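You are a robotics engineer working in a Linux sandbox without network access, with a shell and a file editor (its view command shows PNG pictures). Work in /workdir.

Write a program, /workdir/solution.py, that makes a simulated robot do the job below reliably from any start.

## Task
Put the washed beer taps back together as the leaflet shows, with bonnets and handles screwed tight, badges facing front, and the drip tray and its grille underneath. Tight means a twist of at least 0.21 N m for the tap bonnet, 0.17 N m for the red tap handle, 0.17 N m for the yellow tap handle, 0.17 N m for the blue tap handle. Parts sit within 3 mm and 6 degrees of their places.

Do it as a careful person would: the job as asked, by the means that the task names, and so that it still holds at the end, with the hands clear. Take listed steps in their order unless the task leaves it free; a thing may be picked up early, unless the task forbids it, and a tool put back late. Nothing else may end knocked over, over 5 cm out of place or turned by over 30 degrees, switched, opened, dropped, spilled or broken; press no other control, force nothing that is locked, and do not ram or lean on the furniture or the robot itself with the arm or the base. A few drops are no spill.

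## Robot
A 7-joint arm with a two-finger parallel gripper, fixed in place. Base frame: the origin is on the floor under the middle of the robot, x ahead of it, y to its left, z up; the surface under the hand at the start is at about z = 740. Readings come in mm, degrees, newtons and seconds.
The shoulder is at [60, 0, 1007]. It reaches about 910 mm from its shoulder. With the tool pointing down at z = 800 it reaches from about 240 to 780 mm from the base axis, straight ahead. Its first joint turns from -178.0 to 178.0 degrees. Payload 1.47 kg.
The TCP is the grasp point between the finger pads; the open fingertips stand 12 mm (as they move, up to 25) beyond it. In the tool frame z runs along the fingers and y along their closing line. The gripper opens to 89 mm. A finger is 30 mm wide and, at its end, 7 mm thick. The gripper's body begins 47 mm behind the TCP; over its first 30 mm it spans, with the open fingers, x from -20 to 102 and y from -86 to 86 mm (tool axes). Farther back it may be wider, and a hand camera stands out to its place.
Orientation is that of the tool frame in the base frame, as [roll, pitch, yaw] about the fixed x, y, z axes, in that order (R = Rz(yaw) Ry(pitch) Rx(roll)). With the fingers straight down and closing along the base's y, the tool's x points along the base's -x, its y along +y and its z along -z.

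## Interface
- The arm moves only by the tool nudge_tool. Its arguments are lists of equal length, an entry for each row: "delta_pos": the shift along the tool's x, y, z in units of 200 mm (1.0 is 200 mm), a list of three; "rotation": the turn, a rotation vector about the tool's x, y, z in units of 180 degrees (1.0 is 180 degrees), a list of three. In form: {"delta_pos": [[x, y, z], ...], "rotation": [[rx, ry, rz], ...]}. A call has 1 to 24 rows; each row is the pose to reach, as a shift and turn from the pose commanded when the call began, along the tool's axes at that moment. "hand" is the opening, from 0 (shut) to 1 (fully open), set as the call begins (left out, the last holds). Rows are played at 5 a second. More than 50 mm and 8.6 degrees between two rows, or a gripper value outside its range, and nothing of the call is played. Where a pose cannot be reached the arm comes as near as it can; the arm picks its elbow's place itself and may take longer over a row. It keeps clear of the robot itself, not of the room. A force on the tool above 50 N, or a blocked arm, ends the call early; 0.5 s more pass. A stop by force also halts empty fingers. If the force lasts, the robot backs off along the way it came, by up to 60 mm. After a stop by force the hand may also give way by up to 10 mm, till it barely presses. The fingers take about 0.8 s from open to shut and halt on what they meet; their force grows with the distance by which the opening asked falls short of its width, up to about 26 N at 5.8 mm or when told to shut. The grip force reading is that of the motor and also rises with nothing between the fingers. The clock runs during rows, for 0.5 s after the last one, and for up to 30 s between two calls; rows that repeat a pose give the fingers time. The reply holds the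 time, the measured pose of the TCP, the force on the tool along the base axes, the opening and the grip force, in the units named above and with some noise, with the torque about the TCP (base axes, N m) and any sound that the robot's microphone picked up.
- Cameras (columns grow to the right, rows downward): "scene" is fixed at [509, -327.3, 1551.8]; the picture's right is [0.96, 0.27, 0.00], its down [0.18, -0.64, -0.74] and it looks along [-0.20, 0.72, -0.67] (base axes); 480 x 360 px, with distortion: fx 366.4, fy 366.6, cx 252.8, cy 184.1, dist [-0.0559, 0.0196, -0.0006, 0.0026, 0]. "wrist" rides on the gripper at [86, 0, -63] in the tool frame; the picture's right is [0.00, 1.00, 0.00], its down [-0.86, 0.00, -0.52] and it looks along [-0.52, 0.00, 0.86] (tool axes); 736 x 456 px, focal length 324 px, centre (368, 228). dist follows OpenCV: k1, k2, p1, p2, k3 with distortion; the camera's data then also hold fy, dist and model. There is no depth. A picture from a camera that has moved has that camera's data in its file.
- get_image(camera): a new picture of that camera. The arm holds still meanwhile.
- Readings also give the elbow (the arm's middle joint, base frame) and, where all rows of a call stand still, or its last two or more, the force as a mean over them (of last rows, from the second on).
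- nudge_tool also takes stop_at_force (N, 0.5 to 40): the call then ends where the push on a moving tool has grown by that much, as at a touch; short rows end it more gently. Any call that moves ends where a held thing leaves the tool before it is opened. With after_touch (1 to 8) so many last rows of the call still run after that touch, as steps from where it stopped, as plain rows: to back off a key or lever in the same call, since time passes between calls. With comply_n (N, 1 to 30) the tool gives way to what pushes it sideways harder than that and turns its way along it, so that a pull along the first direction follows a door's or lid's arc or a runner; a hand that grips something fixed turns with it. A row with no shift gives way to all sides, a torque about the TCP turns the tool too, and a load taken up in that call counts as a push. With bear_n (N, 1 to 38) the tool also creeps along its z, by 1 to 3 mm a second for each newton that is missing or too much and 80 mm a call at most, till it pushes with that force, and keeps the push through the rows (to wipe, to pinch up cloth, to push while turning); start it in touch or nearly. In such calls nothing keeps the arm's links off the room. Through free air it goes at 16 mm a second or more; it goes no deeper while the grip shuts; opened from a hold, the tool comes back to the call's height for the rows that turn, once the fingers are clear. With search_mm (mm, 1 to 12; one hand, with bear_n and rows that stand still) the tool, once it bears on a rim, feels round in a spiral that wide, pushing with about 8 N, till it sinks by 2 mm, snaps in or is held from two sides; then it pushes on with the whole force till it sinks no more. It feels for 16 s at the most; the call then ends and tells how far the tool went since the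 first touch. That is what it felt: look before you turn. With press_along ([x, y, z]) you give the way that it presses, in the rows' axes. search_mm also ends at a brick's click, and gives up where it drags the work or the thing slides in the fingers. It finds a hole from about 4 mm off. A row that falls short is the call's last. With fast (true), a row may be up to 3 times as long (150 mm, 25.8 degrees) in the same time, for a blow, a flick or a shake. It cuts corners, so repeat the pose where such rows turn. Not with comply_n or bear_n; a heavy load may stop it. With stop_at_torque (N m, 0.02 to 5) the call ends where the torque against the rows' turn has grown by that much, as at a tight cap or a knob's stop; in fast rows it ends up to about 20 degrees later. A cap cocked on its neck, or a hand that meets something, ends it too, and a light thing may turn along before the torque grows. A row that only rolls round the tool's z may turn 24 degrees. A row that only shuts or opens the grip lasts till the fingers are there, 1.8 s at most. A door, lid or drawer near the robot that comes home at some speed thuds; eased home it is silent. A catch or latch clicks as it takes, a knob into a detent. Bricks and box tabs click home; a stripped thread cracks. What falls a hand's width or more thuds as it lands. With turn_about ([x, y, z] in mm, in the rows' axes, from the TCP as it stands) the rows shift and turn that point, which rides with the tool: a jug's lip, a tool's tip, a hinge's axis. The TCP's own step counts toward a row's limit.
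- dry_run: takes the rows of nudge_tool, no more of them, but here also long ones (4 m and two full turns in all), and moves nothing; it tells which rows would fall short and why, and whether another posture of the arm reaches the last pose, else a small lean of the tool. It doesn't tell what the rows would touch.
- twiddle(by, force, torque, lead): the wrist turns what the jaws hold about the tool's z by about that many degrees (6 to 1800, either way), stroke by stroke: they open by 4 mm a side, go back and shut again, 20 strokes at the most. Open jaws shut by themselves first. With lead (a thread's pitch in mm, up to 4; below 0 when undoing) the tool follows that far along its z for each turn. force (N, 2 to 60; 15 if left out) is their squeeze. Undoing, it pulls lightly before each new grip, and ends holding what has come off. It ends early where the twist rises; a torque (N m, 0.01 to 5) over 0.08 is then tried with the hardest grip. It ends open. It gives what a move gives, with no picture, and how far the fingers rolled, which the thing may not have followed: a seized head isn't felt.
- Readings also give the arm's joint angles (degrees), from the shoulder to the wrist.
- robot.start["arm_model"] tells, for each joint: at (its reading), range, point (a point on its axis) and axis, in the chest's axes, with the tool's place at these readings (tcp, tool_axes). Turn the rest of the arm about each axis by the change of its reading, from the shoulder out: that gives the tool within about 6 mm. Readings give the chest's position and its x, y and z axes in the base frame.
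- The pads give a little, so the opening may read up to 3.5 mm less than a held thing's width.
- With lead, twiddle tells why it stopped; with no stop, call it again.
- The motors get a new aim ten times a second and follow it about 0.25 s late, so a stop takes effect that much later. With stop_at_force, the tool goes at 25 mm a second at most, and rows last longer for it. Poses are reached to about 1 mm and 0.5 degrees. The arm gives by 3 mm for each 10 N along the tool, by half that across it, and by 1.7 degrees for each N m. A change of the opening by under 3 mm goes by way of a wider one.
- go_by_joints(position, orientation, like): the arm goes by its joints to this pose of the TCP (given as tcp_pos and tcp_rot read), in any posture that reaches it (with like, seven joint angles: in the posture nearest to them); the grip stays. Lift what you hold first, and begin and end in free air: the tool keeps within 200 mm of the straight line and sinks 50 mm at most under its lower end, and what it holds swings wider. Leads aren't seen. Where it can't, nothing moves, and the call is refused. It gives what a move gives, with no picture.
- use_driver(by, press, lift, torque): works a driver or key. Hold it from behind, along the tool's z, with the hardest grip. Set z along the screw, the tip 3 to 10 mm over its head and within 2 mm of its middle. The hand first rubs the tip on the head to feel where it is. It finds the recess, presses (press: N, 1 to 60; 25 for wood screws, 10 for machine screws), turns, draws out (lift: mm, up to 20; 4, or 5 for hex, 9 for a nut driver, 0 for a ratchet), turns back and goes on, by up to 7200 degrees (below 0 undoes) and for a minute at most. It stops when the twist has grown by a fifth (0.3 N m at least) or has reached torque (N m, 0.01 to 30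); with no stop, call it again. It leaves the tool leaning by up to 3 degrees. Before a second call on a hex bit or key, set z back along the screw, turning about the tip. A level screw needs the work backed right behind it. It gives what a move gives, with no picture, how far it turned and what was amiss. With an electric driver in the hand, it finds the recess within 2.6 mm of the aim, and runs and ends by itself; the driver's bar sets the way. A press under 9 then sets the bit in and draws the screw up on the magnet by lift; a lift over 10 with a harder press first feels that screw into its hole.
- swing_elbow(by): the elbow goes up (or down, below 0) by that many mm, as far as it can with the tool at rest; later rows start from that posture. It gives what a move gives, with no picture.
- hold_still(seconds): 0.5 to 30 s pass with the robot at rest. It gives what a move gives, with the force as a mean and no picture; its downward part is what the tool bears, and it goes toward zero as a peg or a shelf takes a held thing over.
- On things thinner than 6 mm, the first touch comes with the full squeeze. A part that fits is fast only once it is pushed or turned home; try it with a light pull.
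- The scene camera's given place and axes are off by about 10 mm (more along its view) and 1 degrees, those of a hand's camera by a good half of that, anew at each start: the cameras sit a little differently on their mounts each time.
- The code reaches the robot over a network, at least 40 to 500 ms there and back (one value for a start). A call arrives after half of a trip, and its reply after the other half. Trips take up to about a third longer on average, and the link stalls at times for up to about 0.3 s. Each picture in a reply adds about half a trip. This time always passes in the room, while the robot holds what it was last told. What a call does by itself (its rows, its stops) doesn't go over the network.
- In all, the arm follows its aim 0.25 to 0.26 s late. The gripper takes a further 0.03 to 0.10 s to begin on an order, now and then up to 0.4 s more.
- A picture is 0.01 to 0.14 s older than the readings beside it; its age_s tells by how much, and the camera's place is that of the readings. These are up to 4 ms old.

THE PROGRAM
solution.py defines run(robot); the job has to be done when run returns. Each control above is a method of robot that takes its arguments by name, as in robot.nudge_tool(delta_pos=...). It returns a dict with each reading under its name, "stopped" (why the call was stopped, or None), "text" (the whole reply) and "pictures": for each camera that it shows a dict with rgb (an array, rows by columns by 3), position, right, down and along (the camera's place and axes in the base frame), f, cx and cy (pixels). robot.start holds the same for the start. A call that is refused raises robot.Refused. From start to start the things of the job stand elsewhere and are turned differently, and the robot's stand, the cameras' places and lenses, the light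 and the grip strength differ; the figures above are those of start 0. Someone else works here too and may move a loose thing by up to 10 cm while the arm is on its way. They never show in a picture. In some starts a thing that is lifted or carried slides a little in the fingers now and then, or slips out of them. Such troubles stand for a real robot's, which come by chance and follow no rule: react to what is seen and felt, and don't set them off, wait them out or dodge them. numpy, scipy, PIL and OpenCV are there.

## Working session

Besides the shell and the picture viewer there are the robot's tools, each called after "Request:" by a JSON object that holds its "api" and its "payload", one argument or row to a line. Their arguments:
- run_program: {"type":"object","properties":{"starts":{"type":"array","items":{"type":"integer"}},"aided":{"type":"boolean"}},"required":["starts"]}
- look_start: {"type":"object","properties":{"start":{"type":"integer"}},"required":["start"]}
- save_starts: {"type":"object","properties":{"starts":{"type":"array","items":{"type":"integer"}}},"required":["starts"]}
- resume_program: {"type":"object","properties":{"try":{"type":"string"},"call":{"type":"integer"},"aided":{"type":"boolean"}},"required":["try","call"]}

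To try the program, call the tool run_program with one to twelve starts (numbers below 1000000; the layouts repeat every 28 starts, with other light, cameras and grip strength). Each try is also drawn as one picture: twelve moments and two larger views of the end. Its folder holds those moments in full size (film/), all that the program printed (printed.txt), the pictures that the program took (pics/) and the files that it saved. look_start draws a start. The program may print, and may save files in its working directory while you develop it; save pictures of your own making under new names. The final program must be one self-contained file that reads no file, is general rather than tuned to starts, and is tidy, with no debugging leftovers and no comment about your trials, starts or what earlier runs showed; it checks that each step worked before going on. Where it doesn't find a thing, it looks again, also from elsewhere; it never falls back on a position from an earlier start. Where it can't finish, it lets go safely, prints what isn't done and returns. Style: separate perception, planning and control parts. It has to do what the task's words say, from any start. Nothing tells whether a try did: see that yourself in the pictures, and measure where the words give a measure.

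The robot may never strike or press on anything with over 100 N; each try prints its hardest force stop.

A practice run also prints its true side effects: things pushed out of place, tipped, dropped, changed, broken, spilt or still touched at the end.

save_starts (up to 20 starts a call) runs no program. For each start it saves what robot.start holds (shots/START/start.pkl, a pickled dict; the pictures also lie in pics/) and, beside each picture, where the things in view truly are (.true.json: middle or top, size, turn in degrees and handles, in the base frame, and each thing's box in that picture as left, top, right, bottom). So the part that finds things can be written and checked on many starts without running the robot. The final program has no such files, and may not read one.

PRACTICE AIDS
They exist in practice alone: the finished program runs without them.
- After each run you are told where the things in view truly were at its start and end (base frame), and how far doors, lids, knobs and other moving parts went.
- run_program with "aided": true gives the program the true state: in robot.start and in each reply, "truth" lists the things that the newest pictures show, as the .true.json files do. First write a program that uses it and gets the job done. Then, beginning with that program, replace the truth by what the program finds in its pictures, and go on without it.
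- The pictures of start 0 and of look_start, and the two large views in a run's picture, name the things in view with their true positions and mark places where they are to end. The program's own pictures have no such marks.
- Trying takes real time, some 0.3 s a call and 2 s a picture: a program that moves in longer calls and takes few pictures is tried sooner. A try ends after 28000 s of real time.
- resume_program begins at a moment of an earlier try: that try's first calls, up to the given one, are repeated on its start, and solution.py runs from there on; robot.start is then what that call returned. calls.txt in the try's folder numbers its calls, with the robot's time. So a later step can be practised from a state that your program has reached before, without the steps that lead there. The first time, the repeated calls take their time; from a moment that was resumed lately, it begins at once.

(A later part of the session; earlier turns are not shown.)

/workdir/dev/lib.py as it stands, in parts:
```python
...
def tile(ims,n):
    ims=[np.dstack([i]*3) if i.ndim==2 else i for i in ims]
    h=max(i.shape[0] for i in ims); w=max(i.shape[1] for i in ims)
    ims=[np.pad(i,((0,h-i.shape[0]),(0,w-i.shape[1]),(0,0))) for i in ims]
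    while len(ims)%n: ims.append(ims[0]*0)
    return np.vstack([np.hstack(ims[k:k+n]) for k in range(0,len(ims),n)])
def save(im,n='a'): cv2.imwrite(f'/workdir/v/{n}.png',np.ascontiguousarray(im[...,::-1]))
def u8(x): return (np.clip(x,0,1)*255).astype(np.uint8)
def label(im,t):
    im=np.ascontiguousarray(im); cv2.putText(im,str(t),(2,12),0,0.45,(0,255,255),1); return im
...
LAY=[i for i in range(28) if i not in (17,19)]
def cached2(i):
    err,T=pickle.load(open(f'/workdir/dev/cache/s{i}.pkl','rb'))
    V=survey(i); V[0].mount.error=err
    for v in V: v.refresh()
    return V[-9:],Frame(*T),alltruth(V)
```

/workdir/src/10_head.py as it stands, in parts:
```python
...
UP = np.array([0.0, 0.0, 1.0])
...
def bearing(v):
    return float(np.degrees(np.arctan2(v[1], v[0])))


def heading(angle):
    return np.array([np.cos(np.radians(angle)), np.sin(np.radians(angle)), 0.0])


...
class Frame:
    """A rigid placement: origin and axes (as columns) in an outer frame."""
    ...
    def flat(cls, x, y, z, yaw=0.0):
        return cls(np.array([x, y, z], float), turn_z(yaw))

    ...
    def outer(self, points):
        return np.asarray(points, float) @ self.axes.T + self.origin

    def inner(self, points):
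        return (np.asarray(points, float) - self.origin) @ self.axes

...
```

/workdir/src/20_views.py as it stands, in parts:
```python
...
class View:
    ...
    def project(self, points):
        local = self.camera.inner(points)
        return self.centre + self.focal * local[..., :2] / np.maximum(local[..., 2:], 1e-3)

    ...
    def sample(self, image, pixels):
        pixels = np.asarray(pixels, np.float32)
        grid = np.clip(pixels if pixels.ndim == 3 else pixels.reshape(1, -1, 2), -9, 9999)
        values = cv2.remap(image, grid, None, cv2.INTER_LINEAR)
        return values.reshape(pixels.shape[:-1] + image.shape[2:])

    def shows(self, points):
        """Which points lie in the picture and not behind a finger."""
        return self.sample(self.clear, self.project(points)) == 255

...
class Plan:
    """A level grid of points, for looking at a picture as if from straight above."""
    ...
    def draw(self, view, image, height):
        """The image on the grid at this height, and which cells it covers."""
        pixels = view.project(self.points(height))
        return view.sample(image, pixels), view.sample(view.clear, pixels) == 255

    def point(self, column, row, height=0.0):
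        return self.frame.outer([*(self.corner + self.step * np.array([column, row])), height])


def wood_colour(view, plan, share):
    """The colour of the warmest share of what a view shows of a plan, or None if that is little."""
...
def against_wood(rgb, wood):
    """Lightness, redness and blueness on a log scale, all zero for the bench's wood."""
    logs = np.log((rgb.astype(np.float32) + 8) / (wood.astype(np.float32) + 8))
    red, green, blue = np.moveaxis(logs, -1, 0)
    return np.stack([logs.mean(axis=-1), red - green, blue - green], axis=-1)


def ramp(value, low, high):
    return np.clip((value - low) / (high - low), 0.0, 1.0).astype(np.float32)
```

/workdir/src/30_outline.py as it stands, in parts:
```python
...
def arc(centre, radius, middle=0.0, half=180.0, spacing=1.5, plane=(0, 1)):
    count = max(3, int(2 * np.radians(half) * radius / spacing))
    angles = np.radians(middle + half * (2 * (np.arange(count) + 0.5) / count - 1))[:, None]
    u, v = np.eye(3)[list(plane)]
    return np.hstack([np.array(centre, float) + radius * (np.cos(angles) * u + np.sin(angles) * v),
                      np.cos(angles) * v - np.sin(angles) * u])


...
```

```bash
cd /workdir; cat src/60_reach.py src/70_arm.py dev/common.py dev/lib.py dev/run_survey.py
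```

```text
# ======================================================================================
# Planning: what the arm can reach
# ======================================================================================

SHOULDER = np.array([60.0, 0.0, 1007.0])
UPPER_ARM, FOREARM, FOREARM_BEND = 297.7, 351.2, 12.75
WRIST_LENGTH, WRIST_OFFSET = 246.8, 76.0


@dataclass
class Posture:
    """The arm with its elbow up, for one tool pose."""
    wrist: np.ndarray
    forearm: np.ndarray
    stretch: float
    bend: float
    twist: float

    @classmethod
    def of(cls, pose):
        axes = pose.axes
        along = axes[:, 2]
        neck = pose.point - WRIST_LENGTH * along
        outward = heading(bearing(neck - SHOULDER))
        for _ in range(8):
            wrist = neck - WRIST_OFFSET * outward
            span = wrist - SHOULDER
            stretch = float(np.linalg.norm(span))
            cosine = (FOREARM ** 2 + stretch ** 2 - UPPER_ARM ** 2) / (2 * FOREARM * stretch)
            slope = np.arcsin(span[2] / stretch) - np.arccos(np.clip(cosine, -1, 1)) - np.radians(FOREARM_BEND)
            forearm = np.cos(slope) * heading(bearing(span)) + np.sin(slope) * UP
            outward = unit(outward + 2 * unit(forearm - (forearm @ along) * along))
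        twist = np.degrees(np.arctan2(-outward @ axes[:, 1], outward @ axes[:, 0]))
        level_twist = azimuth(pose.point) - pose.yaw - 180.0
        return cls(wrist, forearm, stretch, float(np.degrees(np.arccos(forearm @ along))),
                   level_twist + wrap(twist - level_twist))


def azimuth(point):
    return bearing(point - SHOULDER)


def unwound(pose):
    """The same pose, with the whole turns of its yaw that suit the last joint's range."""
    middle = azimuth(pose.point) - 180.0
    return replace(pose, yaw=middle + wrap(pose.yaw - middle))


def elbow_up_joints(pose):
    return [azimuth(pose.point), -10.0, 0.0, 100.0, 0.0, 90.0, Posture.of(pose).twist]


# ======================================================================================
# Control: the arm
# ======================================================================================

FULL_OPENING = 89.0
ROW_SHIFT, ROW_TURN, ROW_ROLL, MOST_ROWS = 48.0, 8.2, 22.0, 24


class Trouble(Exception):
    """A step did not go as it should."""


class Arm:
    """Moves the tool through poses in the base frame and takes pictures."""

    def __init__(self, robot):
        self.robot = robot
        self.mount = Mount()
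        self.reading = robot.start
        self.aim = Pose.of(self.tool, 0.0)

    @property
    def tool(self):
        axes = Rotation.from_euler("xyz", self.reading["tcp_rot"], degrees=True).as_matrix()
        return Frame(np.array(self.reading["tcp_pos"], float), axes)

    @property
    def pose(self):
        return Pose.of(self.tool, self.aim.yaw)

    @property
    def opening(self):
        return float(self.reading["opening"])

    @property
    def force(self):
        return np.array(self.reading["force"], float)

    def take_reply(self, reply):
        """Adopt the reply to a call after which the arm is wherever it has ended up."""
        self.reading = reply
        self.aim = self.pose

    def play(self, poses, opening=None, **options):
        """Run one call through these poses; True if it got to their end."""
        start = self.aim.frame
        rows = [start.inverse() @ pose.frame for pose in poses]
        if opening is not None:
            options["hand"] = float(np.clip(opening / FULL_OPENING, 0.0, 1.0))
        reply = self.robot.nudge_tool(delta_pos=[(row.origin / 200).tolist() for row in rows],
                                      rotation=[(turn_vector(row.axes) / 180).tolist() for row in rows],
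                                      **options)
        self.reading, self.aim = reply, poses[-1]
        done = not reply["stopped"] and "out of reach" not in reply["text"]
        if not done or "bear_n" in options or "comply_n" in options:
            self.aim = self.pose
        return done

    def rows_to(self, start, end, step):
        """Poses on the straight way between two poses, with a soft start and end."""
        shift = np.linalg.norm(end.point - start.point)
        lean = np.hypot(end.pitch - start.pitch, end.roll - start.roll)
        turn = abs(end.yaw - start.yaw)
        upright = max(abs(start.pitch), abs(start.roll), lean, shift) < 0.01
        length = max(shift / step, turn / ROW_ROLL if upright else (turn + lean) / ROW_TURN)
        ease = [0.3, 0.65] if length > 1.5 and step > 15 else []
        steps = np.array(ease + [1.0] * max(1, int(np.ceil(length - 2 * sum(ease)))) + ease[::-1])
        return [start.towards(end, share) for share in np.cumsum(steps) / steps.sum()]

    def go(self, *waypoints, step=ROW_SHIFT, rest=1, opening=None, **options):
        """Go straight from waypoint to waypoint; True if nothing stopped the tool."""
        rows = []
        for waypoint in waypoints:
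            rows += self.rows_to(rows[-1] if rows else self.aim, waypoint, step)
        rows += [waypoints[-1]] * rest
        while rows:
            count = sum(1 for _ in takewhile(lambda row: abs(row.yaw - self.aim.yaw) < 170, rows[:MOST_ROWS]))
            if not self.play(rows[:count], opening, **options):
                return False
            rows, opening = rows[count:], None
        return True

    def move(self, *waypoints, **options):
        """Like go, for ways that ought to be free."""
        if not self.go(*waypoints, **options):
            miss = np.linalg.norm(self.pose.point - waypoints[-1].point)
            if self.reading["stopped"] or miss > 4.0:
                raise Trouble(f"a move ended {miss:.0f} mm short: {self.reading['stopped'] or 'out of reach'}")

    def settle(self, target, tolerance=0.25):
        """Take out what is left between the measured pose and the target."""
        for _ in range(3):
            miss = self.tool.inverse() @ target.frame
            if np.linalg.norm(miss.origin) < tolerance and np.linalg.norm(turn_vector(miss.axes)) < 0.3:
                break
            self.aim = self.pose
            self.move(target, step=10.0)

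    def set_opening(self, opening):
        self.play([self.aim] * 3, opening)
        return self.opening

    def jump(self, pose, joints):
        """Go by the joints to a pose in free air, in the posture nearest to these angles."""
        angles = Rotation.from_matrix(pose.axes).as_euler("xyz", degrees=True)
        self.aim = pose
        self.take_reply(self.robot.go_by_joints(position=pose.point.tolist(), orientation=angles.tolist(),
                                                like=[float(angle) for angle in joints]))
        self.move(pose)

    def look(self):
        picture = self.robot.get_image(camera="wrist")["pictures"]["wrist"]
        return View(picture, self.tool, self.opening, self.mount)


import pickle
LOG=[]
np.set_printoptions(precision=2,suppress=True,linewidth=200)
def logged(arm):
    get=arm.robot.get_image
    def look(tag=None):
        r=get(camera='wrist'); p=r['pictures']['wrist']
        LOG.append(dict(pic=p,o=arm.tool.origin,a=arm.tool.axes,opening=arm.opening,q=arm.reading['joint angles'],truth=r.get('truth'),tag=tag))
        arm.truth=r.get('truth')
        return View(p,arm.tool,arm.opening,arm.mount)
    arm.look=look
def dump(): pickle.dump(LOG,open('log.pkl','wb'))
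def st(arm,tag=''):
    r=arm.reading
    print(tag,'p',arm.pose.point.round(1),'yaw %.0f'%arm.pose.yaw,'F',r['force'],'T',r['ft_torque'],'w',r['opening'],r['grasp_force'],r['stopped'] or '', r.get('sound') or '')
def tr(arm,near,rad=40):
    for t in (arm.truth or []):
        if np.linalg.norm(np.array(t['centre'][:2])-near[:2])<rad: print('   ',t['name'],t['centre'],t['size'],'yaw',t['yaw'],'tilt',t['tilt'],t['foot_top_z'])
import glob,pickle,json,sys,time
import numpy as np,cv2
np.set_printoptions(precision=2,suppress=True,linewidth=220)
for _f in sorted(glob.glob('/workdir/src/*.py')): exec(compile(open(_f).read(),_f,'exec'),globals())
def tool_of(r): return Frame(np.array(r['tcp_pos'],float),Rotation.from_euler('xyz',r['tcp_rot'],degrees=True).as_matrix())
def shot(i):
    s=pickle.load(open(f'/workdir/shots/{i}/start.pkl','rb'))
    return View(s['pictures']['wrist'],tool_of(s),s['opening'],Mount())
def truth(i): return json.load(open(f'/workdir/shots/{i}/pics/000_scene.true.json'))['things']
def tile(ims,n):
    ims=[np.dstack([i]*3) if i.ndim==2 else i for i in ims]
    h=max(i.shape[0] for i in ims); w=max(i.shape[1] for i in ims)
    ims=[np.pad(i,((0,h-i.shape[0]),(0,w-i.shape[1]),(0,0))) for i in ims]
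    while len(ims)%n: ims.append(ims[0]*0)
    return np.vstack([np.hstack(ims[k:k+n]) for k in range(0,len(ims),n)])
def save(im,n='a'): cv2.imwrite(f'/workdir/v/{n}.png',np.ascontiguousarray(im[...,::-1]))
def u8(x): return (np.clip(x,0,1)*255).astype(np.uint8)
def label(im,t):
    im=np.ascontiguousarray(im); cv2.putText(im,str(t),(2,12),0,0.45,(0,255,255),1); return im
def loadrun(path,cal=None):
    L=pickle.load(open(sorted(glob.glob(f'/workdir/runs/{path}*log.pkl' if path.endswith("/") else f'/workdir/runs/{path}*/log.pkl'))[-1] if not path.endswith('.pkl') else path,'rb')); m=Mount()
    V=[View(e['pic'],Frame(e['o'],e['a']),e['opening'],m) for e in L]
    for v,e in zip(V,L): v.e=e
    if cal: calibrate(m,V[:cal])
    for v in V: v.refresh()
    return V
def overlay(v,frame,shape,s=1,im=None,col=(0,255,0)):
    if im is None: im=cv2.resize(v.rgb,None,fx=s,fy=s,interpolation=cv2.INTER_CUBIC)
    o=shape(frame.inner(v.eye))
    for p in (v.project(frame.outer(o[:,:3]))+0.5)*s-0.5:
        if abs(p).max()<1e4: cv2.circle(im,(int(round(p[0])),int(round(p[1]))),0,col,-1)
    return im
SURV=[0,1,3,4,6,8,9,12,17,21,23,24,26]
def cached(i):
    err,T=pickle.load(open(f'/workdir/dev/cache/{i}.pkl','rb'))
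    V=loadrun(f'00[89]_start{i}/')
    V[0].mount.error=err
    for v in V: v.refresh()
    return V[-7:],Frame(*T)
def showlog(path,idx=None,crop=None,n=3,s=1.0,name='a'):
    V=loadrun(path)
    ims=[]
    for k,v in enumerate(V):
        if idx is not None and k not in idx: continue
        im=v.rgb if crop is None else v.rgb[crop[1]:crop[3],crop[0]:crop[2]]
        im=cv2.resize(im,None,fx=s,fy=s,interpolation=cv2.INTER_CUBIC if s>1 else cv2.INTER_AREA)
        ims.append(label(im,f"{k} {v.e.get('tag')}"))
    save(tile(ims,n),name); return V
def survey(i): return loadrun(f'0[12][890]_start{112+i}/')
def alltruth(V):
    out=[]
    for v in V:
        for t in v.e['truth'] or []:
            if not any(o['name']==t['name'] and np.linalg.norm(np.subtract(o['centre'],t['centre']))<3 for o in out): out.append(t)
    return out
LAY=[i for i in range(28) if i not in (17,19)]
def cached2(i):
    err,T=pickle.load(open(f'/workdir/dev/cache/s{i}.pkl','rb'))
    V=survey(i); V[0].mount.error=err
    for v in V: v.refresh()
    return V[-9:],Frame(*T),alltruth(V)
def run(robot):
    arm=Arm(robot); logged(arm)
    views=[]; tower=None
    for az in (20,60,-25):
        pose=Pose(SHOULDER*[1,1,0]+heading(az)*340+UP*1170,az-40)
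        if not views: arm.jump(pose,elbow_up_joints(pose))
        else: arm.move(pose)
        views.append(arm.look())
        tower=find_tower(views[-1])
        if tower is not None: break
    if tower is None: print('no tower'); dump(); return
    for p,yaw,pitch in [((-215,30,330),-30,22),((-200,210,330),-60,10),((-230,-190,330),-50,0),((-230,-260,330),-130,-10),((-60,-290,310),-180,-28),((-15,0,320),-180,-30),((-150,230,320),-180,-20),((-250,130,330),-270,0),((-110,-190,330),-265,22)]:
        pose=Pose(tower.outer(p),tower.yaw+yaw,pitch)
        while Posture.of(pose).stretch>625: pose=pose.shifted(-10*heading(azimuth(pose.point)))
        ok=arm.go(pose,rest=2); views.append(arm.look())
        if not ok: print('short',p)
    arm.set_opening(0); print('grip',arm.reading['grasp_force'])
    dump()
```

```bash
cd /workdir; cat dev/x1.py; echo ------; cat dev/x3.py; cat > dev/p1.py <<'E'
exec(open('/workdir/dev/lib.py').read())
V,T,tr=cached2(int(sys.argv[1]))
save(tile([label(v.rgb.copy(),k) for k,v in enumerate(V)],3))
for t in tr: print(t['name'],T.inner(t['centre']).round(0),t['size'],round(t['yaw']-T.yaw),t.get('tilt'))
E
python3 dev/p1.py 1
```

```text
def run(robot):
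    try: go(robot)
    finally: dump()
def go(robot):
    arm=Arm(robot); logged(arm)
    T=Frame.flat(625.15,164.8,740,0)
    pose=Pose(np.array([400,0,1130.]),-90); arm.jump(pose,elbow_up_joints(pose))
    stud=T.outer((STUD_X,-76,0))
    def pick(xy,w,tip,yaw=-90,name=None,safe=1080,up=25):
        g=Pose(np.array([xy[0],xy[1],740+tip+fingertip_depth(w)]),yaw)
        arm.move(arm.aim.at_height(safe),g.at_height(safe),g.raised(up),opening=w+16)
        for k in range(3):
            arm.look('hover')
            c=min((t for t in arm.truth if t['name']==name),key=lambda t:np.hypot(t['centre'][0]-xy[0],t['centre'][1]-xy[1]),default={'centre':xy})['centre']
            d=np.linalg.norm(g.point[:2]-c[:2]); g.point[:2]=c[:2]
            if d<2: break
            print('moved',d)
            arm.move(arm.aim.raised(60),g.raised(up+60),g.raised(up))
        arm.settle(g.raised(up))
        arm.go(g,stop_at_force=5); arm.settle(g)
        arm.set_opening(0); st(arm,'shut')
        arm.move(arm.aim.at_height(safe)); arm.look('held')
    def put(w,tip,yaw=-90,safe=1080):
        d=fingertip_depth(w)
        g=Pose(stud+UP*(STUD_TOP+6+tip+d),yaw)
        arm.move(g.at_height(safe),g); arm.settle(g); arm.look('over')
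        ok=arm.go(g.raised(-75),stop_at_force=4,step=10); print('   foot height',arm.pose.point[2]-d-tip-740)
        arm.look('in')
    def release(w):
        arm.set_opening(w+10); arm.move(arm.aim.raised(70)); arm.look('after')
    def screw(w,name):
        def show(tag):
            r=arm.reading; arm.look('s')
            print(tag,'yaw %.0f'%arm.pose.yaw,'z %.1f'%arm.pose.point[2],r['ft_torque'][2],r['force'],r['opening'],r['grasp_force'],[(t['centre'][2],t['yaw'],t['tilt']) for t in arm.truth if t['name']==name and t['centre'][2]>900],(r['stopped'] or '')[:90], [k for k in r if 'ound' in k or 'heard' in k])
        for k in range(4):
            r=robot.twiddle(by=720,force=15,torque=0.07,lead=1.5); arm.take_reply(r); show('tw')
            if r['stopped']: break
        arm.aim=Pose.of(arm.tool,-170); z=arm.aim.point[2]
        def regrip(dz=0):
            arm.set_opening(w+8); arm.move(replace(arm.aim,yaw=-90).at_height(z+dz)); arm.settle(Pose(np.array([553.15,88.8,z+dz]),-90)); arm.set_opening(0)
        def roll(step,n,**k):
            a=arm.aim; arm.play([replace(a,yaw=a.yaw-step*(i+1)) for i in range(n)],**k)
        regrip(); roll(2,20,stop_at_torque=0.3); show('2/row')
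        regrip(); roll(6,10,stop_at_torque=0.3); show('6/row')
        regrip(); roll(22,4,stop_at_torque=0.3); show('22/row')
        regrip(-8); roll(22,4,stop_at_torque=0.3); show('22/row deep')
        regrip(); roll(22,4,stop_at_torque=0.4); show('22/row .4')
        arm.set_opening(w+8); arm.move(replace(arm.aim,yaw=-90))
        r=robot.twiddle(by=200,force=26,torque=0.4,lead=1.5); arm.take_reply(r); show('tw .4'); arm.aim=Pose.of(arm.tool,-170)
    def do(xy,w,tip,name,ptip=None,safe=1080,**k):
        for _ in range(3):
            try:
                pick(xy,w,tip,name=name,safe=safe,**k); put(w,ptip or tip,safe=safe); return
            except Trouble as e:
                print(e); xy=arm.pose.point[:2].copy(); arm.move(arm.aim.at_height(safe))
    do((546,-23),30,12,'tap bonnet',yaw=-160,up=30); screw(30,'tap bonnet'); release(30)
    do((393,-87),18,1.5,'brass collar'); release(18)
    do((347,324),24,14+62,'blue tap handle',62,safe=1150,up=32); screw(24,'blue tap handle'); release(24)
------
def run(robot):
    try: go(robot)
    finally: dump()
def go(robot):
    arm=Arm(robot); logged(arm)
    print([(j['range']) for j in robot.start['arm_model']['joints']] if 'joints' in robot.start['arm_model'] else robot.start['arm_model'])
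    T=Frame.flat(625.15,164.8,740,0)
    pose=Pose(np.array([400,300,1100.]),-175); arm.jump(pose,elbow_up_joints(pose))
    def tn(name):
        print('   ',[(t['centre'],t['yaw'],t['tilt'],t['foot_top_z']) for t in arm.truth if t['name']==name])
    def weigh():
        r=robot.hold_still(seconds=2); print('weight',r['force'],r['ft_torque'],r['opening'])
    for col,xy in (('blue',(405,425)),('red',(484,431)),('yellow',(564,438))):
        g=Pose(np.array([*xy,795.]),-175,-30); back=-g.axes[:,2]*(fingertip_depth(58)-8); g=g.shifted(back)
        arm.move(arm.aim.at_height(1090),g.at_height(1090),g.raised(60),opening=68); arm.settle(g.raised(60)); arm.look('hover')
        arm.go(g,stop_at_force=5); arm.settle(g); arm.look('at'); arm.set_opening(0); st(arm,'shut')
        arm.go(g.raised(25),stop_at_force=15); st(arm,'lift'); arm.move(g.at_height(1090)); weigh(); arm.look('held'); tn(col+' badge')
        h=Pose(T.outer((0,TAP_Y[col],265)),-180,-30); h=h.shifted(-h.axes[:,2]*(fingertip_depth(58)-8))
        arm.move(h.at_height(1090),h.raised(18)); arm.settle(h.raised(18)); arm.look('over'); tn(col+' badge')
        arm.go(h.raised(-8),stop_at_force=8,step=8); st(arm,'in'); print('   depth',arm.pose.point-h.point,arm.reading['joint angles']); arm.look('in'); tn(col+' badge')
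        arm.set_opening(63); arm.move(arm.aim.raised(60),step=15); arm.look('after'); tn(col+' badge')
    # tray
    tray=Frame.flat(383,160,740,2)
    g=Pose(tray.outer((-44,0,5+fingertip_depth(2))),-88)
    arm.move(arm.aim.at_height(1100),g.at_height(1100),g.raised(45),opening=24); arm.settle(g.raised(45)); arm.look('tray hover')
    arm.go(g,stop_at_force=5); st(arm,'down'); arm.set_opening(0); st(arm,'shut'); arm.move(g.raised(25),step=15); weigh(); arm.look('tray held'); tn('drip tray')
    h=Pose(T.outer((-110-44-25,0,4+5+fingertip_depth(2))),-90)
    arm.go(h.raised(21),stop_at_force=8); st(arm,'over'); arm.look('tray over'); tn('drip tray')
    arm.go(h.raised(-5),stop_at_force=5,step=10); st(arm,'set'); arm.set_opening(16); arm.move(arm.aim.raised(40)); arm.look('tray set'); tn('drip tray')
    p=Pose(T.outer((-205,0,12+24)),-90,0,15)
    arm.move(p.raised(40),p,opening=0); arm.go(p.shifted((50,0,0)),stop_at_force=8,step=10); st(arm,'pushed'); arm.look('pushed'); tn('drip tray')
    arm.move(arm.aim.shifted((-25,0,0))); arm.move(replace(arm.aim,roll=0).shifted((-40,0,100)))
    # grille
    G=Frame.flat(652,-103,740,0)
    def fin(F,side,top):
        g=Pose(F.outer((-6,side*87,top+1.5)),F.yaw-180,-55); a=g.axes
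        return g.shifted(-a[:,2]*fingertip_depth(3)+a[:,0]*15)
    g=fin(G,-1,5)
    arm.move(Pose(np.array([420,-100,900.]),-180),g.shifted((-60,0,80)),g.raised(30),opening=24); arm.settle(g.raised(30)); arm.look('grille hover'); print(arm.reading['joint angles'])
    arm.go(g,stop_at_force=5); st(arm,'down'); arm.look('at'); arm.set_opening(0); st(arm,'shut'); arm.move(g.raised(50),step=15); weigh(); arm.look('grille held'); tn('drip grille')
    h=fin(Frame(T.outer((-110,0,0)),T.axes),-1,28)
    arm.move(g.shifted((-200,0,50)),h.shifted((-80,0,30)),step=25); print(arm.reading['joint angles']); arm.go(h.raised(20),stop_at_force=6); st(arm,'over'); arm.look('grille over'); tn('drip grille'); print(arm.reading['joint angles'])
    arm.go(h.raised(-12),stop_at_force=5,step=8); st(arm,'set'); print(arm.pose.point-h.point); arm.look('grille set'); tn('drip grille'); arm.set_opening(14); arm.move(arm.aim.shifted((-70,0,25)),step=15); arm.look('end'); tn('drip grille'); tn('drip tray')
ball washer [-255. -192.    5.] [19.0, 18.0, 10.0] 39 0
seal ring [-202. -165.    4.] [19.0, 18.0, 8.0] 37 0
brass collar [-101. -311.    6.] [19.0, 18.0, 12.0] 94 0
red badge [-101.  268.   45.] [58.0, 12.0, 78.0] -90 0
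ball washer [  42. -145.    5.] [19.0, 18.0, 10.0] 75 0
seal ring [-224. -256.    4.] [19.0, 18.0, 8.0] -104 0
brass collar [ 61. -67.   6.] [19.0, 18.0, 12.0] -21 0
yellow badge [-20. 268.  45.] [58.0, 12.0, 78.0] -90 0
ball washer [-299. -318.    5.] [19.0, 18.0, 10.0] 52 0
seal ring [-215.  183.    4.] [19.0, 18.0, 8.0] 123 0
brass collar [ -41. -346.    6.] [19.0, 18.0, 12.0] -175 0
blue badge [-180.  268.   45.] [58.0, 12.0, 78.0] -90 0
drip tray [-238.   -5.   12.] [216.0, 90.0, 24.0] -96 0
drip grille [  30. -299.   11.] [207.0, 81.0, 22.0] -90 0
tap bonnet [ -68. -195.   15.] [30.0, 30.0, 30.0] 102 0
red tap handle [-22. 189.  56.] [25.0, 25.0, 84.0] 89 0
```

View /workdir/v/a.png

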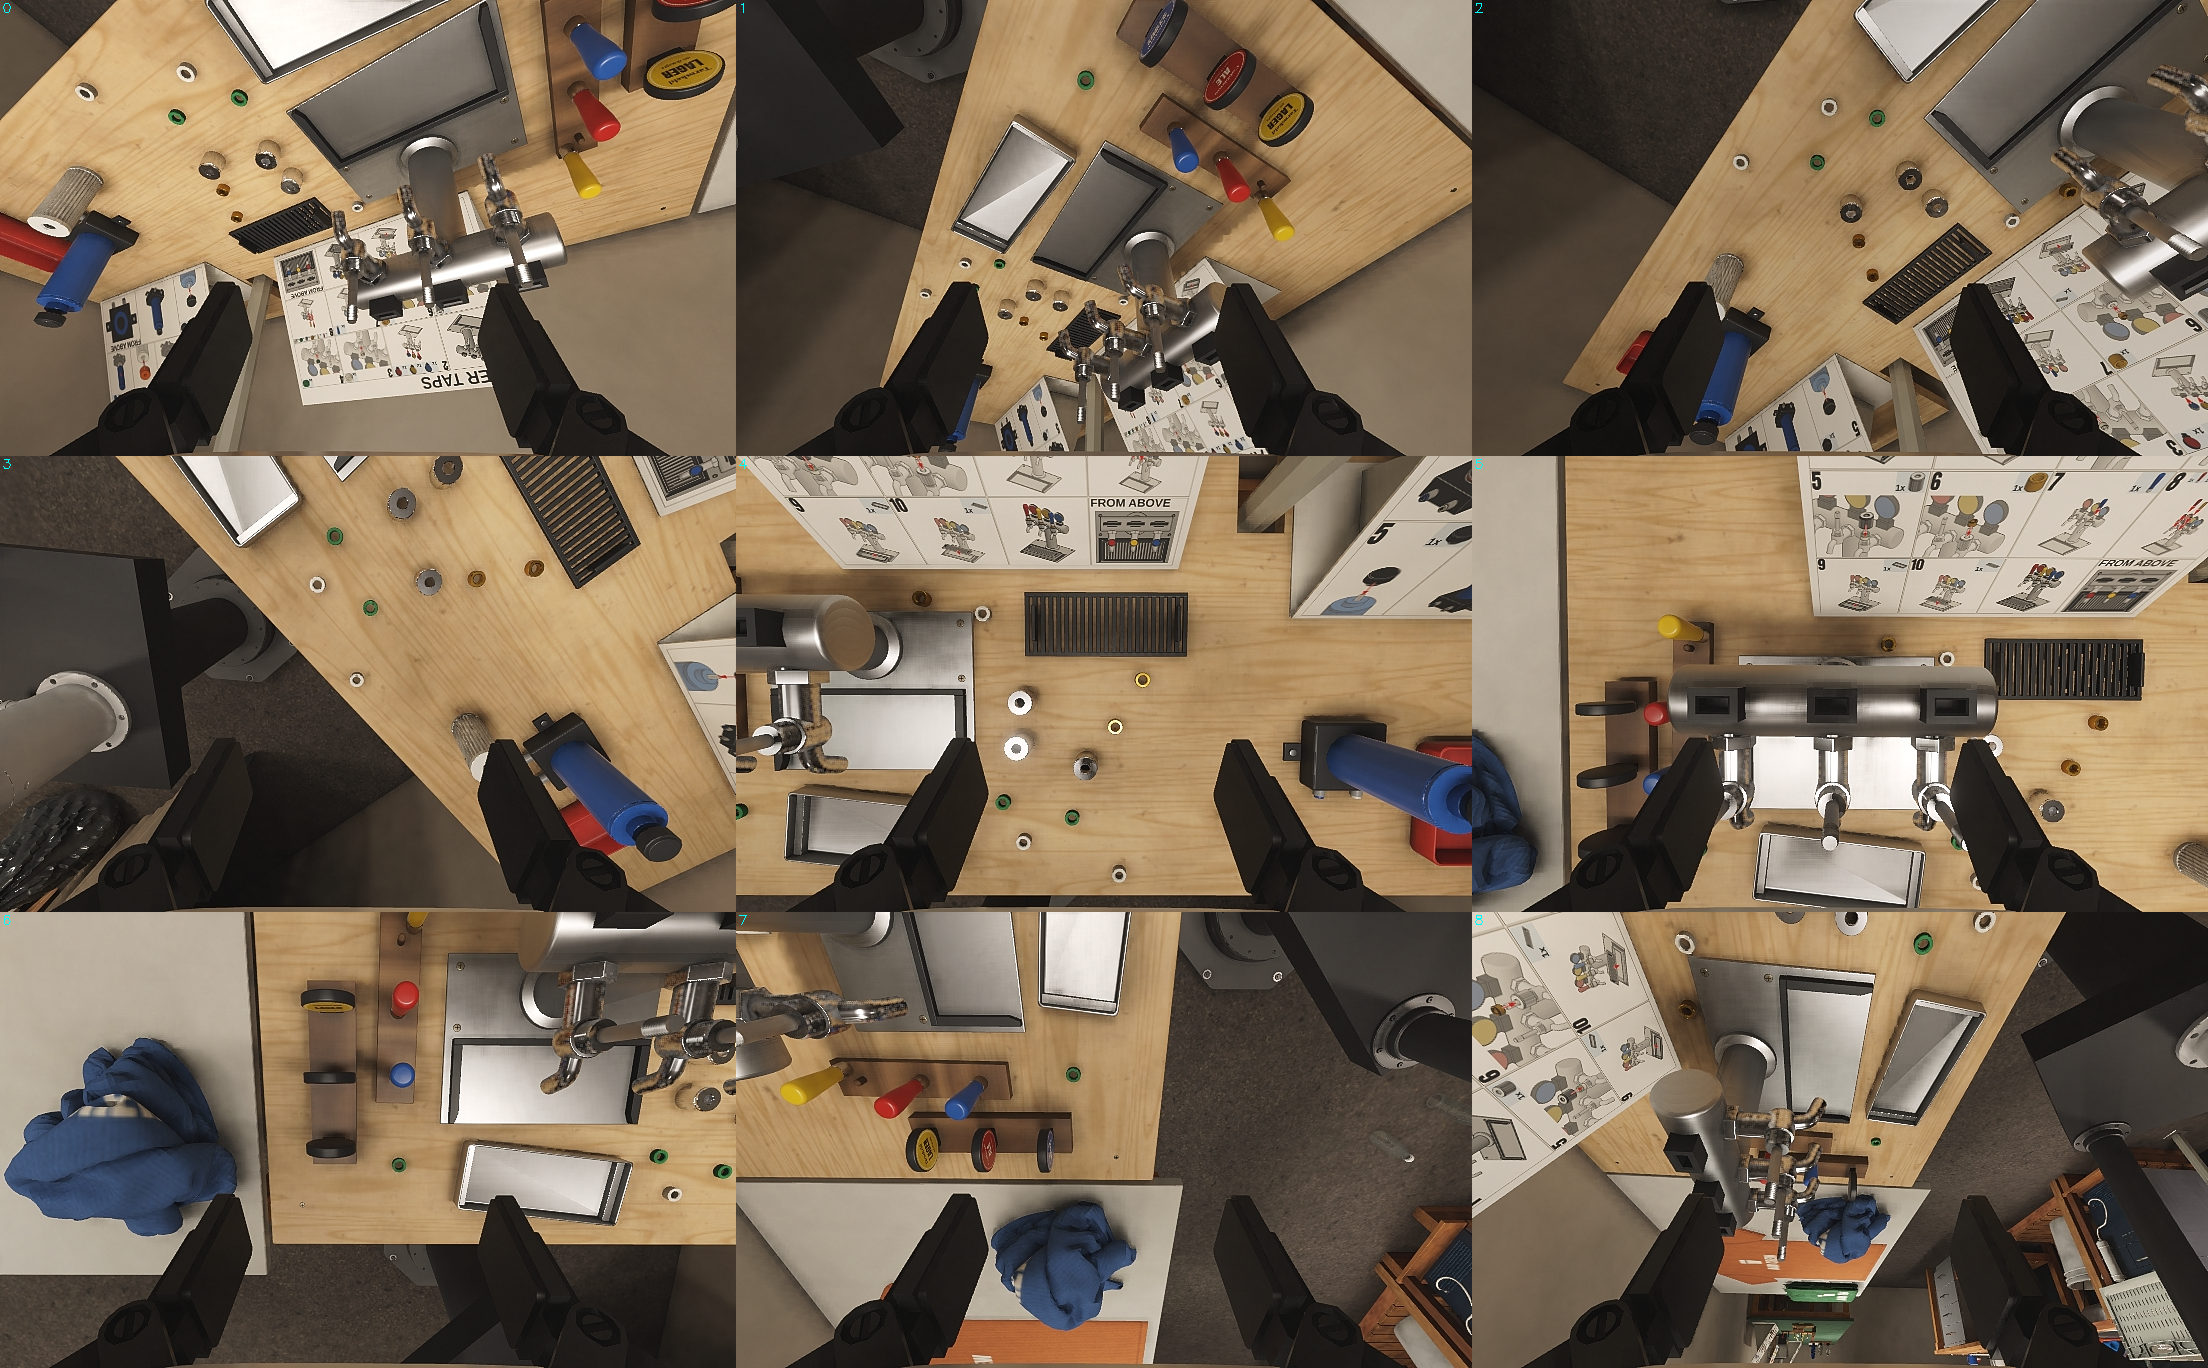

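```bash
cd /workdir; cat > dev/p2.py <<'E'
exec(open('/workdir/dev/lib.py').read())
# gallery of ortho crops of small parts
rows=[]
for i in (0,3,5,8,12,21,26):
    V,T,tr=cached2(i)
    for name,h in (('ball washer',10),('seal ring',8),('brass collar',12),('tap bonnet',30)):
        t=[t for t in tr if t['name']==name][0]
        P=Plan(Frame(np.array([*t['centre'][:2],740.]),T.axes),(-24,24),(-24,24),0.8)
        ims=[P.draw(v,v.rgb,h) for v in V]
        ims=[a for a,s in ims if s.mean()>0.9][:6]
        while len(ims)<6: ims.append(np.zeros((60,60,3),np.uint8))
        rows.append(np.hstack(ims))
save(cv2.resize(tile(rows,4),None,fx=1.3,fy=1.3))
E
python3 dev/p2.py
```

```text
(no output)
```

View /workdir/v/a.png

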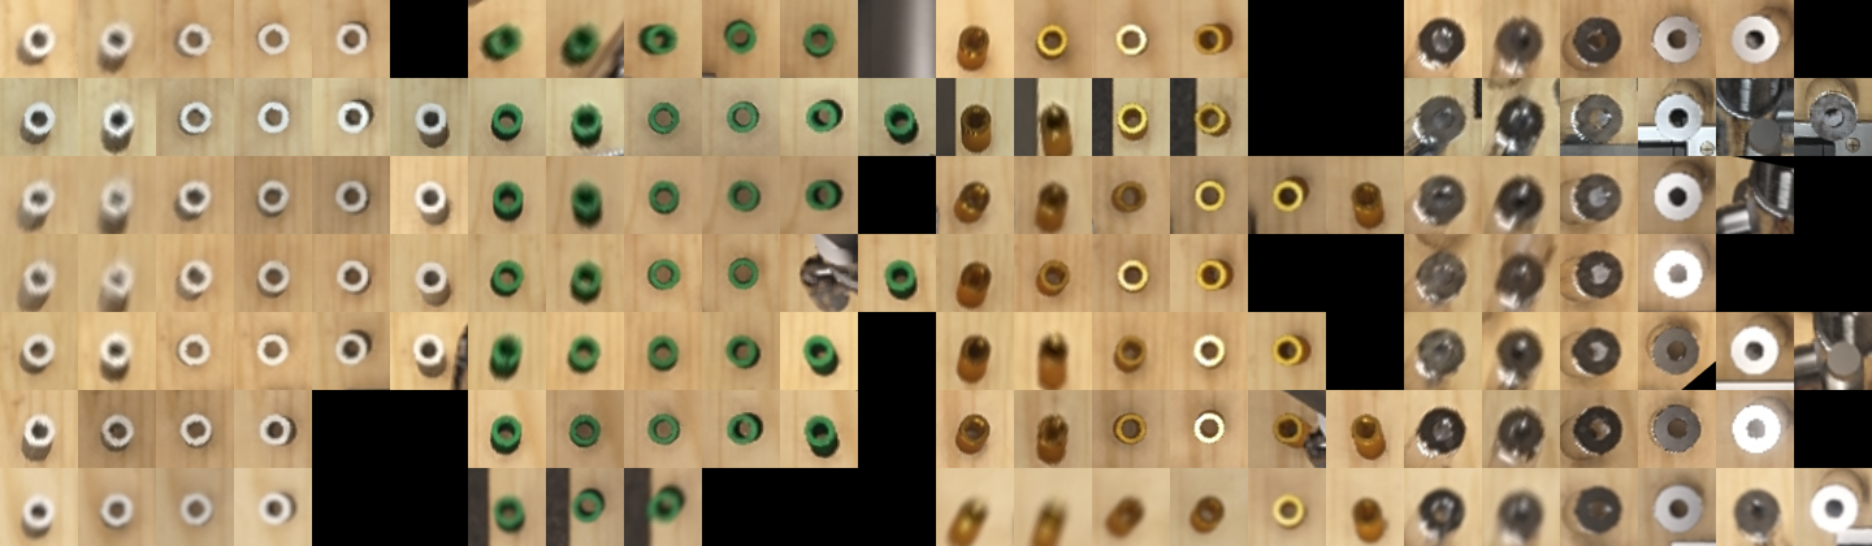

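```bash
cd /workdir; cat > dev/p3.py <<'E'
exec(open('/workdir/dev/lib.py').read())
def roundness(view, plan, height, radius):
    logs = np.log(view.rgb.astype(np.float32) + 8)
    image, seen = plan.draw(view, logs, height)
    image = cv2.GaussianBlur(image,(0,0),0.8/plan.step)
    gx, gy = (cv2.Sobel(image, -1, *order, scale=1/8/plan.step) for order in ((1,0),(0,1)))
    power = np.sum(gx*gx+gy*gy, axis=-1)
    weight = seen * ramp(np.sqrt(power), 0.02, 0.08) / (power+1e-9)
    size = int(radius/plan.step)+3
    x, y = np.meshgrid(*[np.arange(-size,size+1)*plan.step]*2)
    band = np.exp(-0.5*((np.hypot(x,y)-radius)/0.9)**2); band/=band.sum()
    angle = 2*np.arctan2(y,x)
    score = (cv2.filter2D(np.sum(gx*gx-gy*gy,axis=-1)*weight,-1,band*np.cos(angle))
             + cv2.filter2D(np.sum(2*gx*gy,axis=-1)*weight,-1,band*np.sin(angle)))
    return score, seen
def peaks(score, n, gap):
    s=score.copy(); out=[]
    for _ in range(n):
        _,top,_,(c,r)=cv2.minMaxLoc(s); out.append((top,c,r)); cv2.circle(s,(c,r),gap,-1,-1)
    return out
if __name__=='__main__':
  for i in LAY:
    V,T,tr=cached2(i)
    P=Plan(T,(-345,130),(-470,330),1.5)
    res=''
    for names,h,r,n in ((('ball washer','seal ring','brass collar'),10,9,14),(('tap bonnet',),30,15,5)):
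        S=np.array([roundness(v,P,h,r)[0] for v in V])
        S=np.sort(S,axis=0)[-3:].mean(axis=0)
        pk=peaks(S,n,10)
        res+=' | '
        for top,c,rr in pk:
            p=P.point(c,rr); d=[(np.hypot(*(p[:2]-t['centre'][:2])),t['name']) for t in tr if t['name'] in names]
            dd,nm=min(d)
            res+=f"{nm[0] if nm[1]!='r' else 'c'}{top*100:.0f} " if dd<4 else f"({top*100:.0f}) "
    print(i,res)
E
time python3 dev/p3.py
```

```text
0  | b92 b92 b89 s86 s85 c84 c83 s82 c80 (45) (44) (43) (43) (42)  | t88 (83) (80) (45) (44) 
1  | b88 b88 s85 b84 s84 s82 c78 c76 c69 (44) (43) (42) (41) (39)  | (84) t83 (83) (42) (42) 
2  | b91 b89 s89 s89 b88 c86 s81 c78 c77 (49) (46) (45) (43) (42)  | (90) t88 t87 (44) (41) 
3  | b90 b90 b88 s87 s84 c83 s80 c80 c74 (53) (47) (45) (43) (43)  | (90) (83) t71 (44) (42) 
4  | s89 s88 b86 b85 c84 b84 s83 c80 c76 (47) (44) (44) (42) (41)  | (91) (89) t89 (53) (45) 
5  | b90 b90 b89 s87 s86 c86 c81 s81 c78 (45) (44) (44) (44) (42)  | (90) t89 (86) (43) (43) 
6  | b91 b91 b90 s88 c87 c84 s83 c83 s79 (48) (43) (42) (42) (41)  | (91) (86) t83 (45) (43) 
7  | b89 b88 b87 s86 s84 s84 c79 c77 (77) (52) (50) (46) (44) (43)  | t91 (89) (82) (48) (45) 
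8  | b91 b90 b90 s88 s85 s82 c82 c81 c78 (48) (45) (43) (39) (39)  | (88) t82 (81) (48) (44) 
9  | b90 b90 b88 s87 s87 s86 c83 c80 c78 (46) (45) (44) (41) (40)  | (88) t87 (85) (46) (42) 
10  | b91 b89 b88 s83 c83 c83 s82 c78 s75 (48) (47) (44) (43) (42)  | t89 (88) (85) (44) (43) 
11  | b88 b88 b86 s86 s86 s82 c82 c77 c73 (49) (49) (44) (43) (42)  | (88) (86) t86 (46) (45) 
12  | b90 b88 b88 c85 s85 c82 s81 s69 c69 (49) (48) (46) (43) (43)  | (88) t86 t86 (43) (39) 
13  | b88 b88 b86 s84 (81) s81 c78 c76 c73 (42) (42) (42) (41) (40)  | (87) (85) t79 (43) (40) 
14  | b89 s89 b88 b88 s87 s84 c80 c78 c75 (46) (45) (43) (43) (41)  | t87 t84 (83) (43) (43) 
15  | b90 b90 s89 b87 s86 c82 c79 s78 c76 (46) (44) (43) (40) (40)  | (91) t88 (84) (45) (45) 
16  | b91 b89 b89 s86 s86 c82 c81 s76 c71 (47) (46) (46) (45) (42)  | (91) t89 (79) (47) (45) 
18  | b90 b89 b88 s87 s86 s83 c82 c79 c78 (44) (43) (42) (42) (40)  | (90) t85 (81) (56) (44) 
20  | b90 b86 b85 s84 s83 c80 c80 c78 s75 (52) (51) (44) (43) (43)  | (80) t80 (79) (46) (45) 
21  | b90 b90 b90 s87 s86 c85 c84 s81 c78 (47) (46) (45) (43) (43)  | t90 (82) t80 (43) (40) 
22  | b89 b89 b88 s88 s86 c85 c84 s83 c77 (48) (46) (46) (45) (44)  | (91) (83) t78 (40) (40) 
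23  | b91 b90 s88 c88 b87 s87 c84 s81 c72 (48) (47) (46) (46) (46)  | (86) t81 t80 (40) (39) 
24  | b90 b87 b87 s84 s83 c78 c76 s76 c66 (44) (43) (42) (42) (41)  | t80 (79) t78 (46) (40) 
25  | s91 b90 s89 s88 b87 b84 c83 c81 c80 (47) (46) (45) (44) (43)  | (89) t88 (87) (50) (44) 
26  | b89 b87 b84 s83 (82) c82 c80 c78 s67 (49) (47) (46) (46) (45)  | (92) (88) t88 (45) (45) 
27  | b91 b91 b89 s88 s84 c81 c80 c78 s66 (51) (46) (45) (44) (43)  | (87) t86 t86 (39) (37) 
real	0m44.313s
user	0m42.862s
sys	0m2.823s
```

```bash
cd /workdir
cat > dev/p4.py <<'E'
exec(open('/workdir/dev/lib.py').read())
ims=[]
def upright(v,c,half,z0,z1,step=0.35,yaw=None):
    a=bearing(v.eye-c) if yaw is None else yaw
    u=heading(a+90)
    s,z=np.meshgrid(np.arange(-half,half,step),np.arange(z1,z0,-step))
    pts=np.array([c[0],c[1],740.])+s[...,None]*u+z[...,None]*UP
    im=v.sample(v.rgb,v.project(pts)).copy()
    for zz in range(0,z1,10): im[int((z1-zz)/step)%len(im),:6]=(0,255,0)
    for ss in range(-30,31,10):
        if abs(ss)<half: im[-6:,int((ss+half)/step)]=(0,255,0)
    return im
for i in (1,5,12):
    V,T,tr=cached2(i)
    t=[t for t in tr if t['name']=='red tap handle'][0]
    for k in (0,1,7): ims.append(upright(V[k],np.array(t['centre']),25,-5,115))
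    t=[t for t in tr if t['name']=='red badge'][0]
    for k in (1,7): ims.append(upright(V[k],np.array(t['centre']),45,-5,115,yaw=t['yaw']-90))
save(tile([np.hstack(ims[k:k+5]) for k in (0,5,10)],2))
E
python3 dev/p4.py
```

```text
(no output)
```

View /workdir/v/a.png

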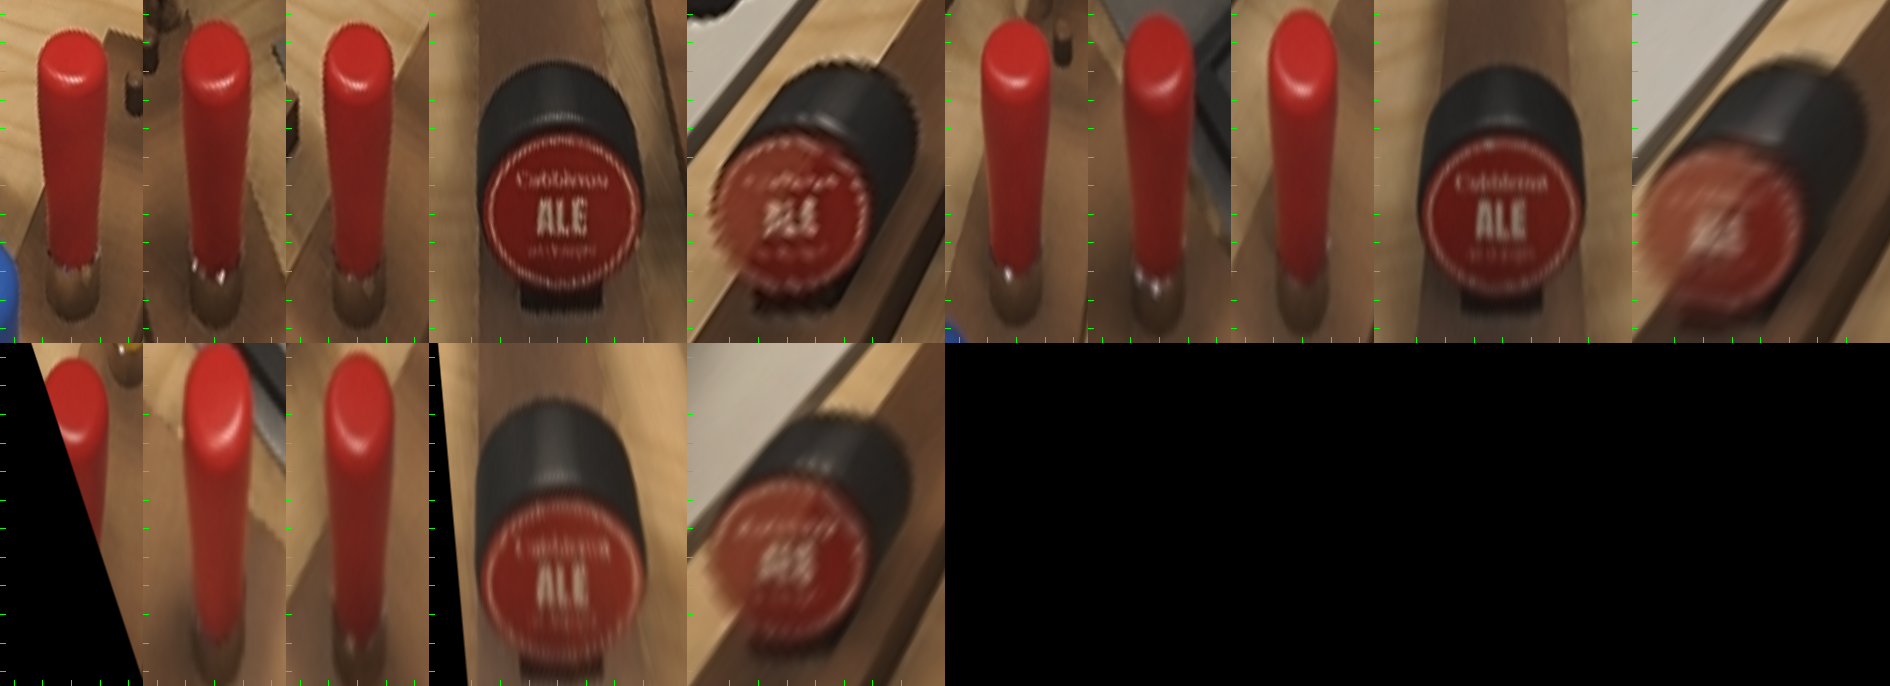

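```bash
cd /workdir; cat > dev/p5.py <<'E'
exec(open('/workdir/dev/lib.py').read())
import collections
S=collections.defaultdict(list); ims=[]
for i in LAY:
    V,T,tr=cached2(i)
    P=Plan(T,(-330,60),(-440,300),4)
    W=[wood_colour(v,P,0.3) for v in V]; W=np.array([w for w in W if w is not None]); wood=np.median(W,axis=0)
    sp=against_wood(W,wood)
    S['woodspread'].append(np.abs(sp).max(axis=0))
    for t in tr:
        n=t['name']; c=np.array(t['centre'])
        if n in('ball washer','seal ring','brass collar'): pts=arc([c[0],c[1],740+t['size'][2]],7)[:,:3]; vs=V
        elif 'handle' in n: pts=arc([c[0],c[1],740+96],5)[:,:3]; vs=V
        elif 'badge' in n: F=Frame.flat(c[0],c[1],795,t['yaw']+90); pts=F.outer(arc([-6,0,0],19,plane=(1,2))[:,:3]); vs=[v for v in V if F.inner(v.eye)[0]<-90]
        else: continue
        x=[np.median(against_wood(v.sample(v.rgb,v.project(pts)),wood),axis=0) for v in vs if v.shows(pts).all()]
        if x: S[n].append(np.median(x,axis=0))
    if i in (1,6,12,21,23,24):
        P=Plan(T,(-400,300),(-700,400),2.5)
        best=np.full(P.local.shape[:2],9.)
        for v in V:
            t,seen=P.draw(v,against_wood(cv2.GaussianBlur(v.rgb,(0,0),1.0),wood),0)
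            d=np.sqrt((t[...,0]/0.6)**2+(t[...,1]/0.12)**2+(t[...,2]/0.18)**2)
            best=np.where(seen,np.minimum(best,d),best)
        ims.append(label(np.dstack([u8(best/2)]*3).transpose(1,0,2)[::-1,::-1],i))
for k,v in S.items(): print(k,len(v),np.min(v,axis=0),np.median(v,axis=0),np.max(v,axis=0))
save(tile(ims,3))
E
python3 dev/p5.py
```

```text
woodspread 26 [0.07 0.01 0.01] [0.12 0.03 0.02] [0.2  0.05 0.04]
ball washer 78 [ 0.15 -0.16  0.2 ] [ 0.27 -0.12  0.24] [ 0.35 -0.08  0.27]
seal ring 78 [-1.1  -0.69 -0.19] [-0.54 -0.57 -0.15] [-0.39 -0.09 -0.06]
brass collar 78 [-0.91  0.01 -0.49] [-0.59  0.11 -0.4 ] [-0.11  0.18 -0.19]
red badge 21 [-1.12  0.42  0.  ] [-1.01  0.66  0.07] [-0.84  1.07  0.11]
yellow badge 26 [-0.78  0.08 -1.12] [-0.66  0.11 -0.89] [-0.53  0.15 -0.7 ]
red tap handle 26 [-0.78  0.61  0.13] [-0.62  1.    0.19] [-0.39  1.09  0.23]
yellow tap handle 1 [-0.32 -0.02 -1.29] [-0.32 -0.02 -1.29] [-0.32 -0.02 -1.29]
blue badge 4 [-0.89 -0.21  0.55] [-0.84 -0.2   0.58] [-0.81 -0.17  0.65]
```

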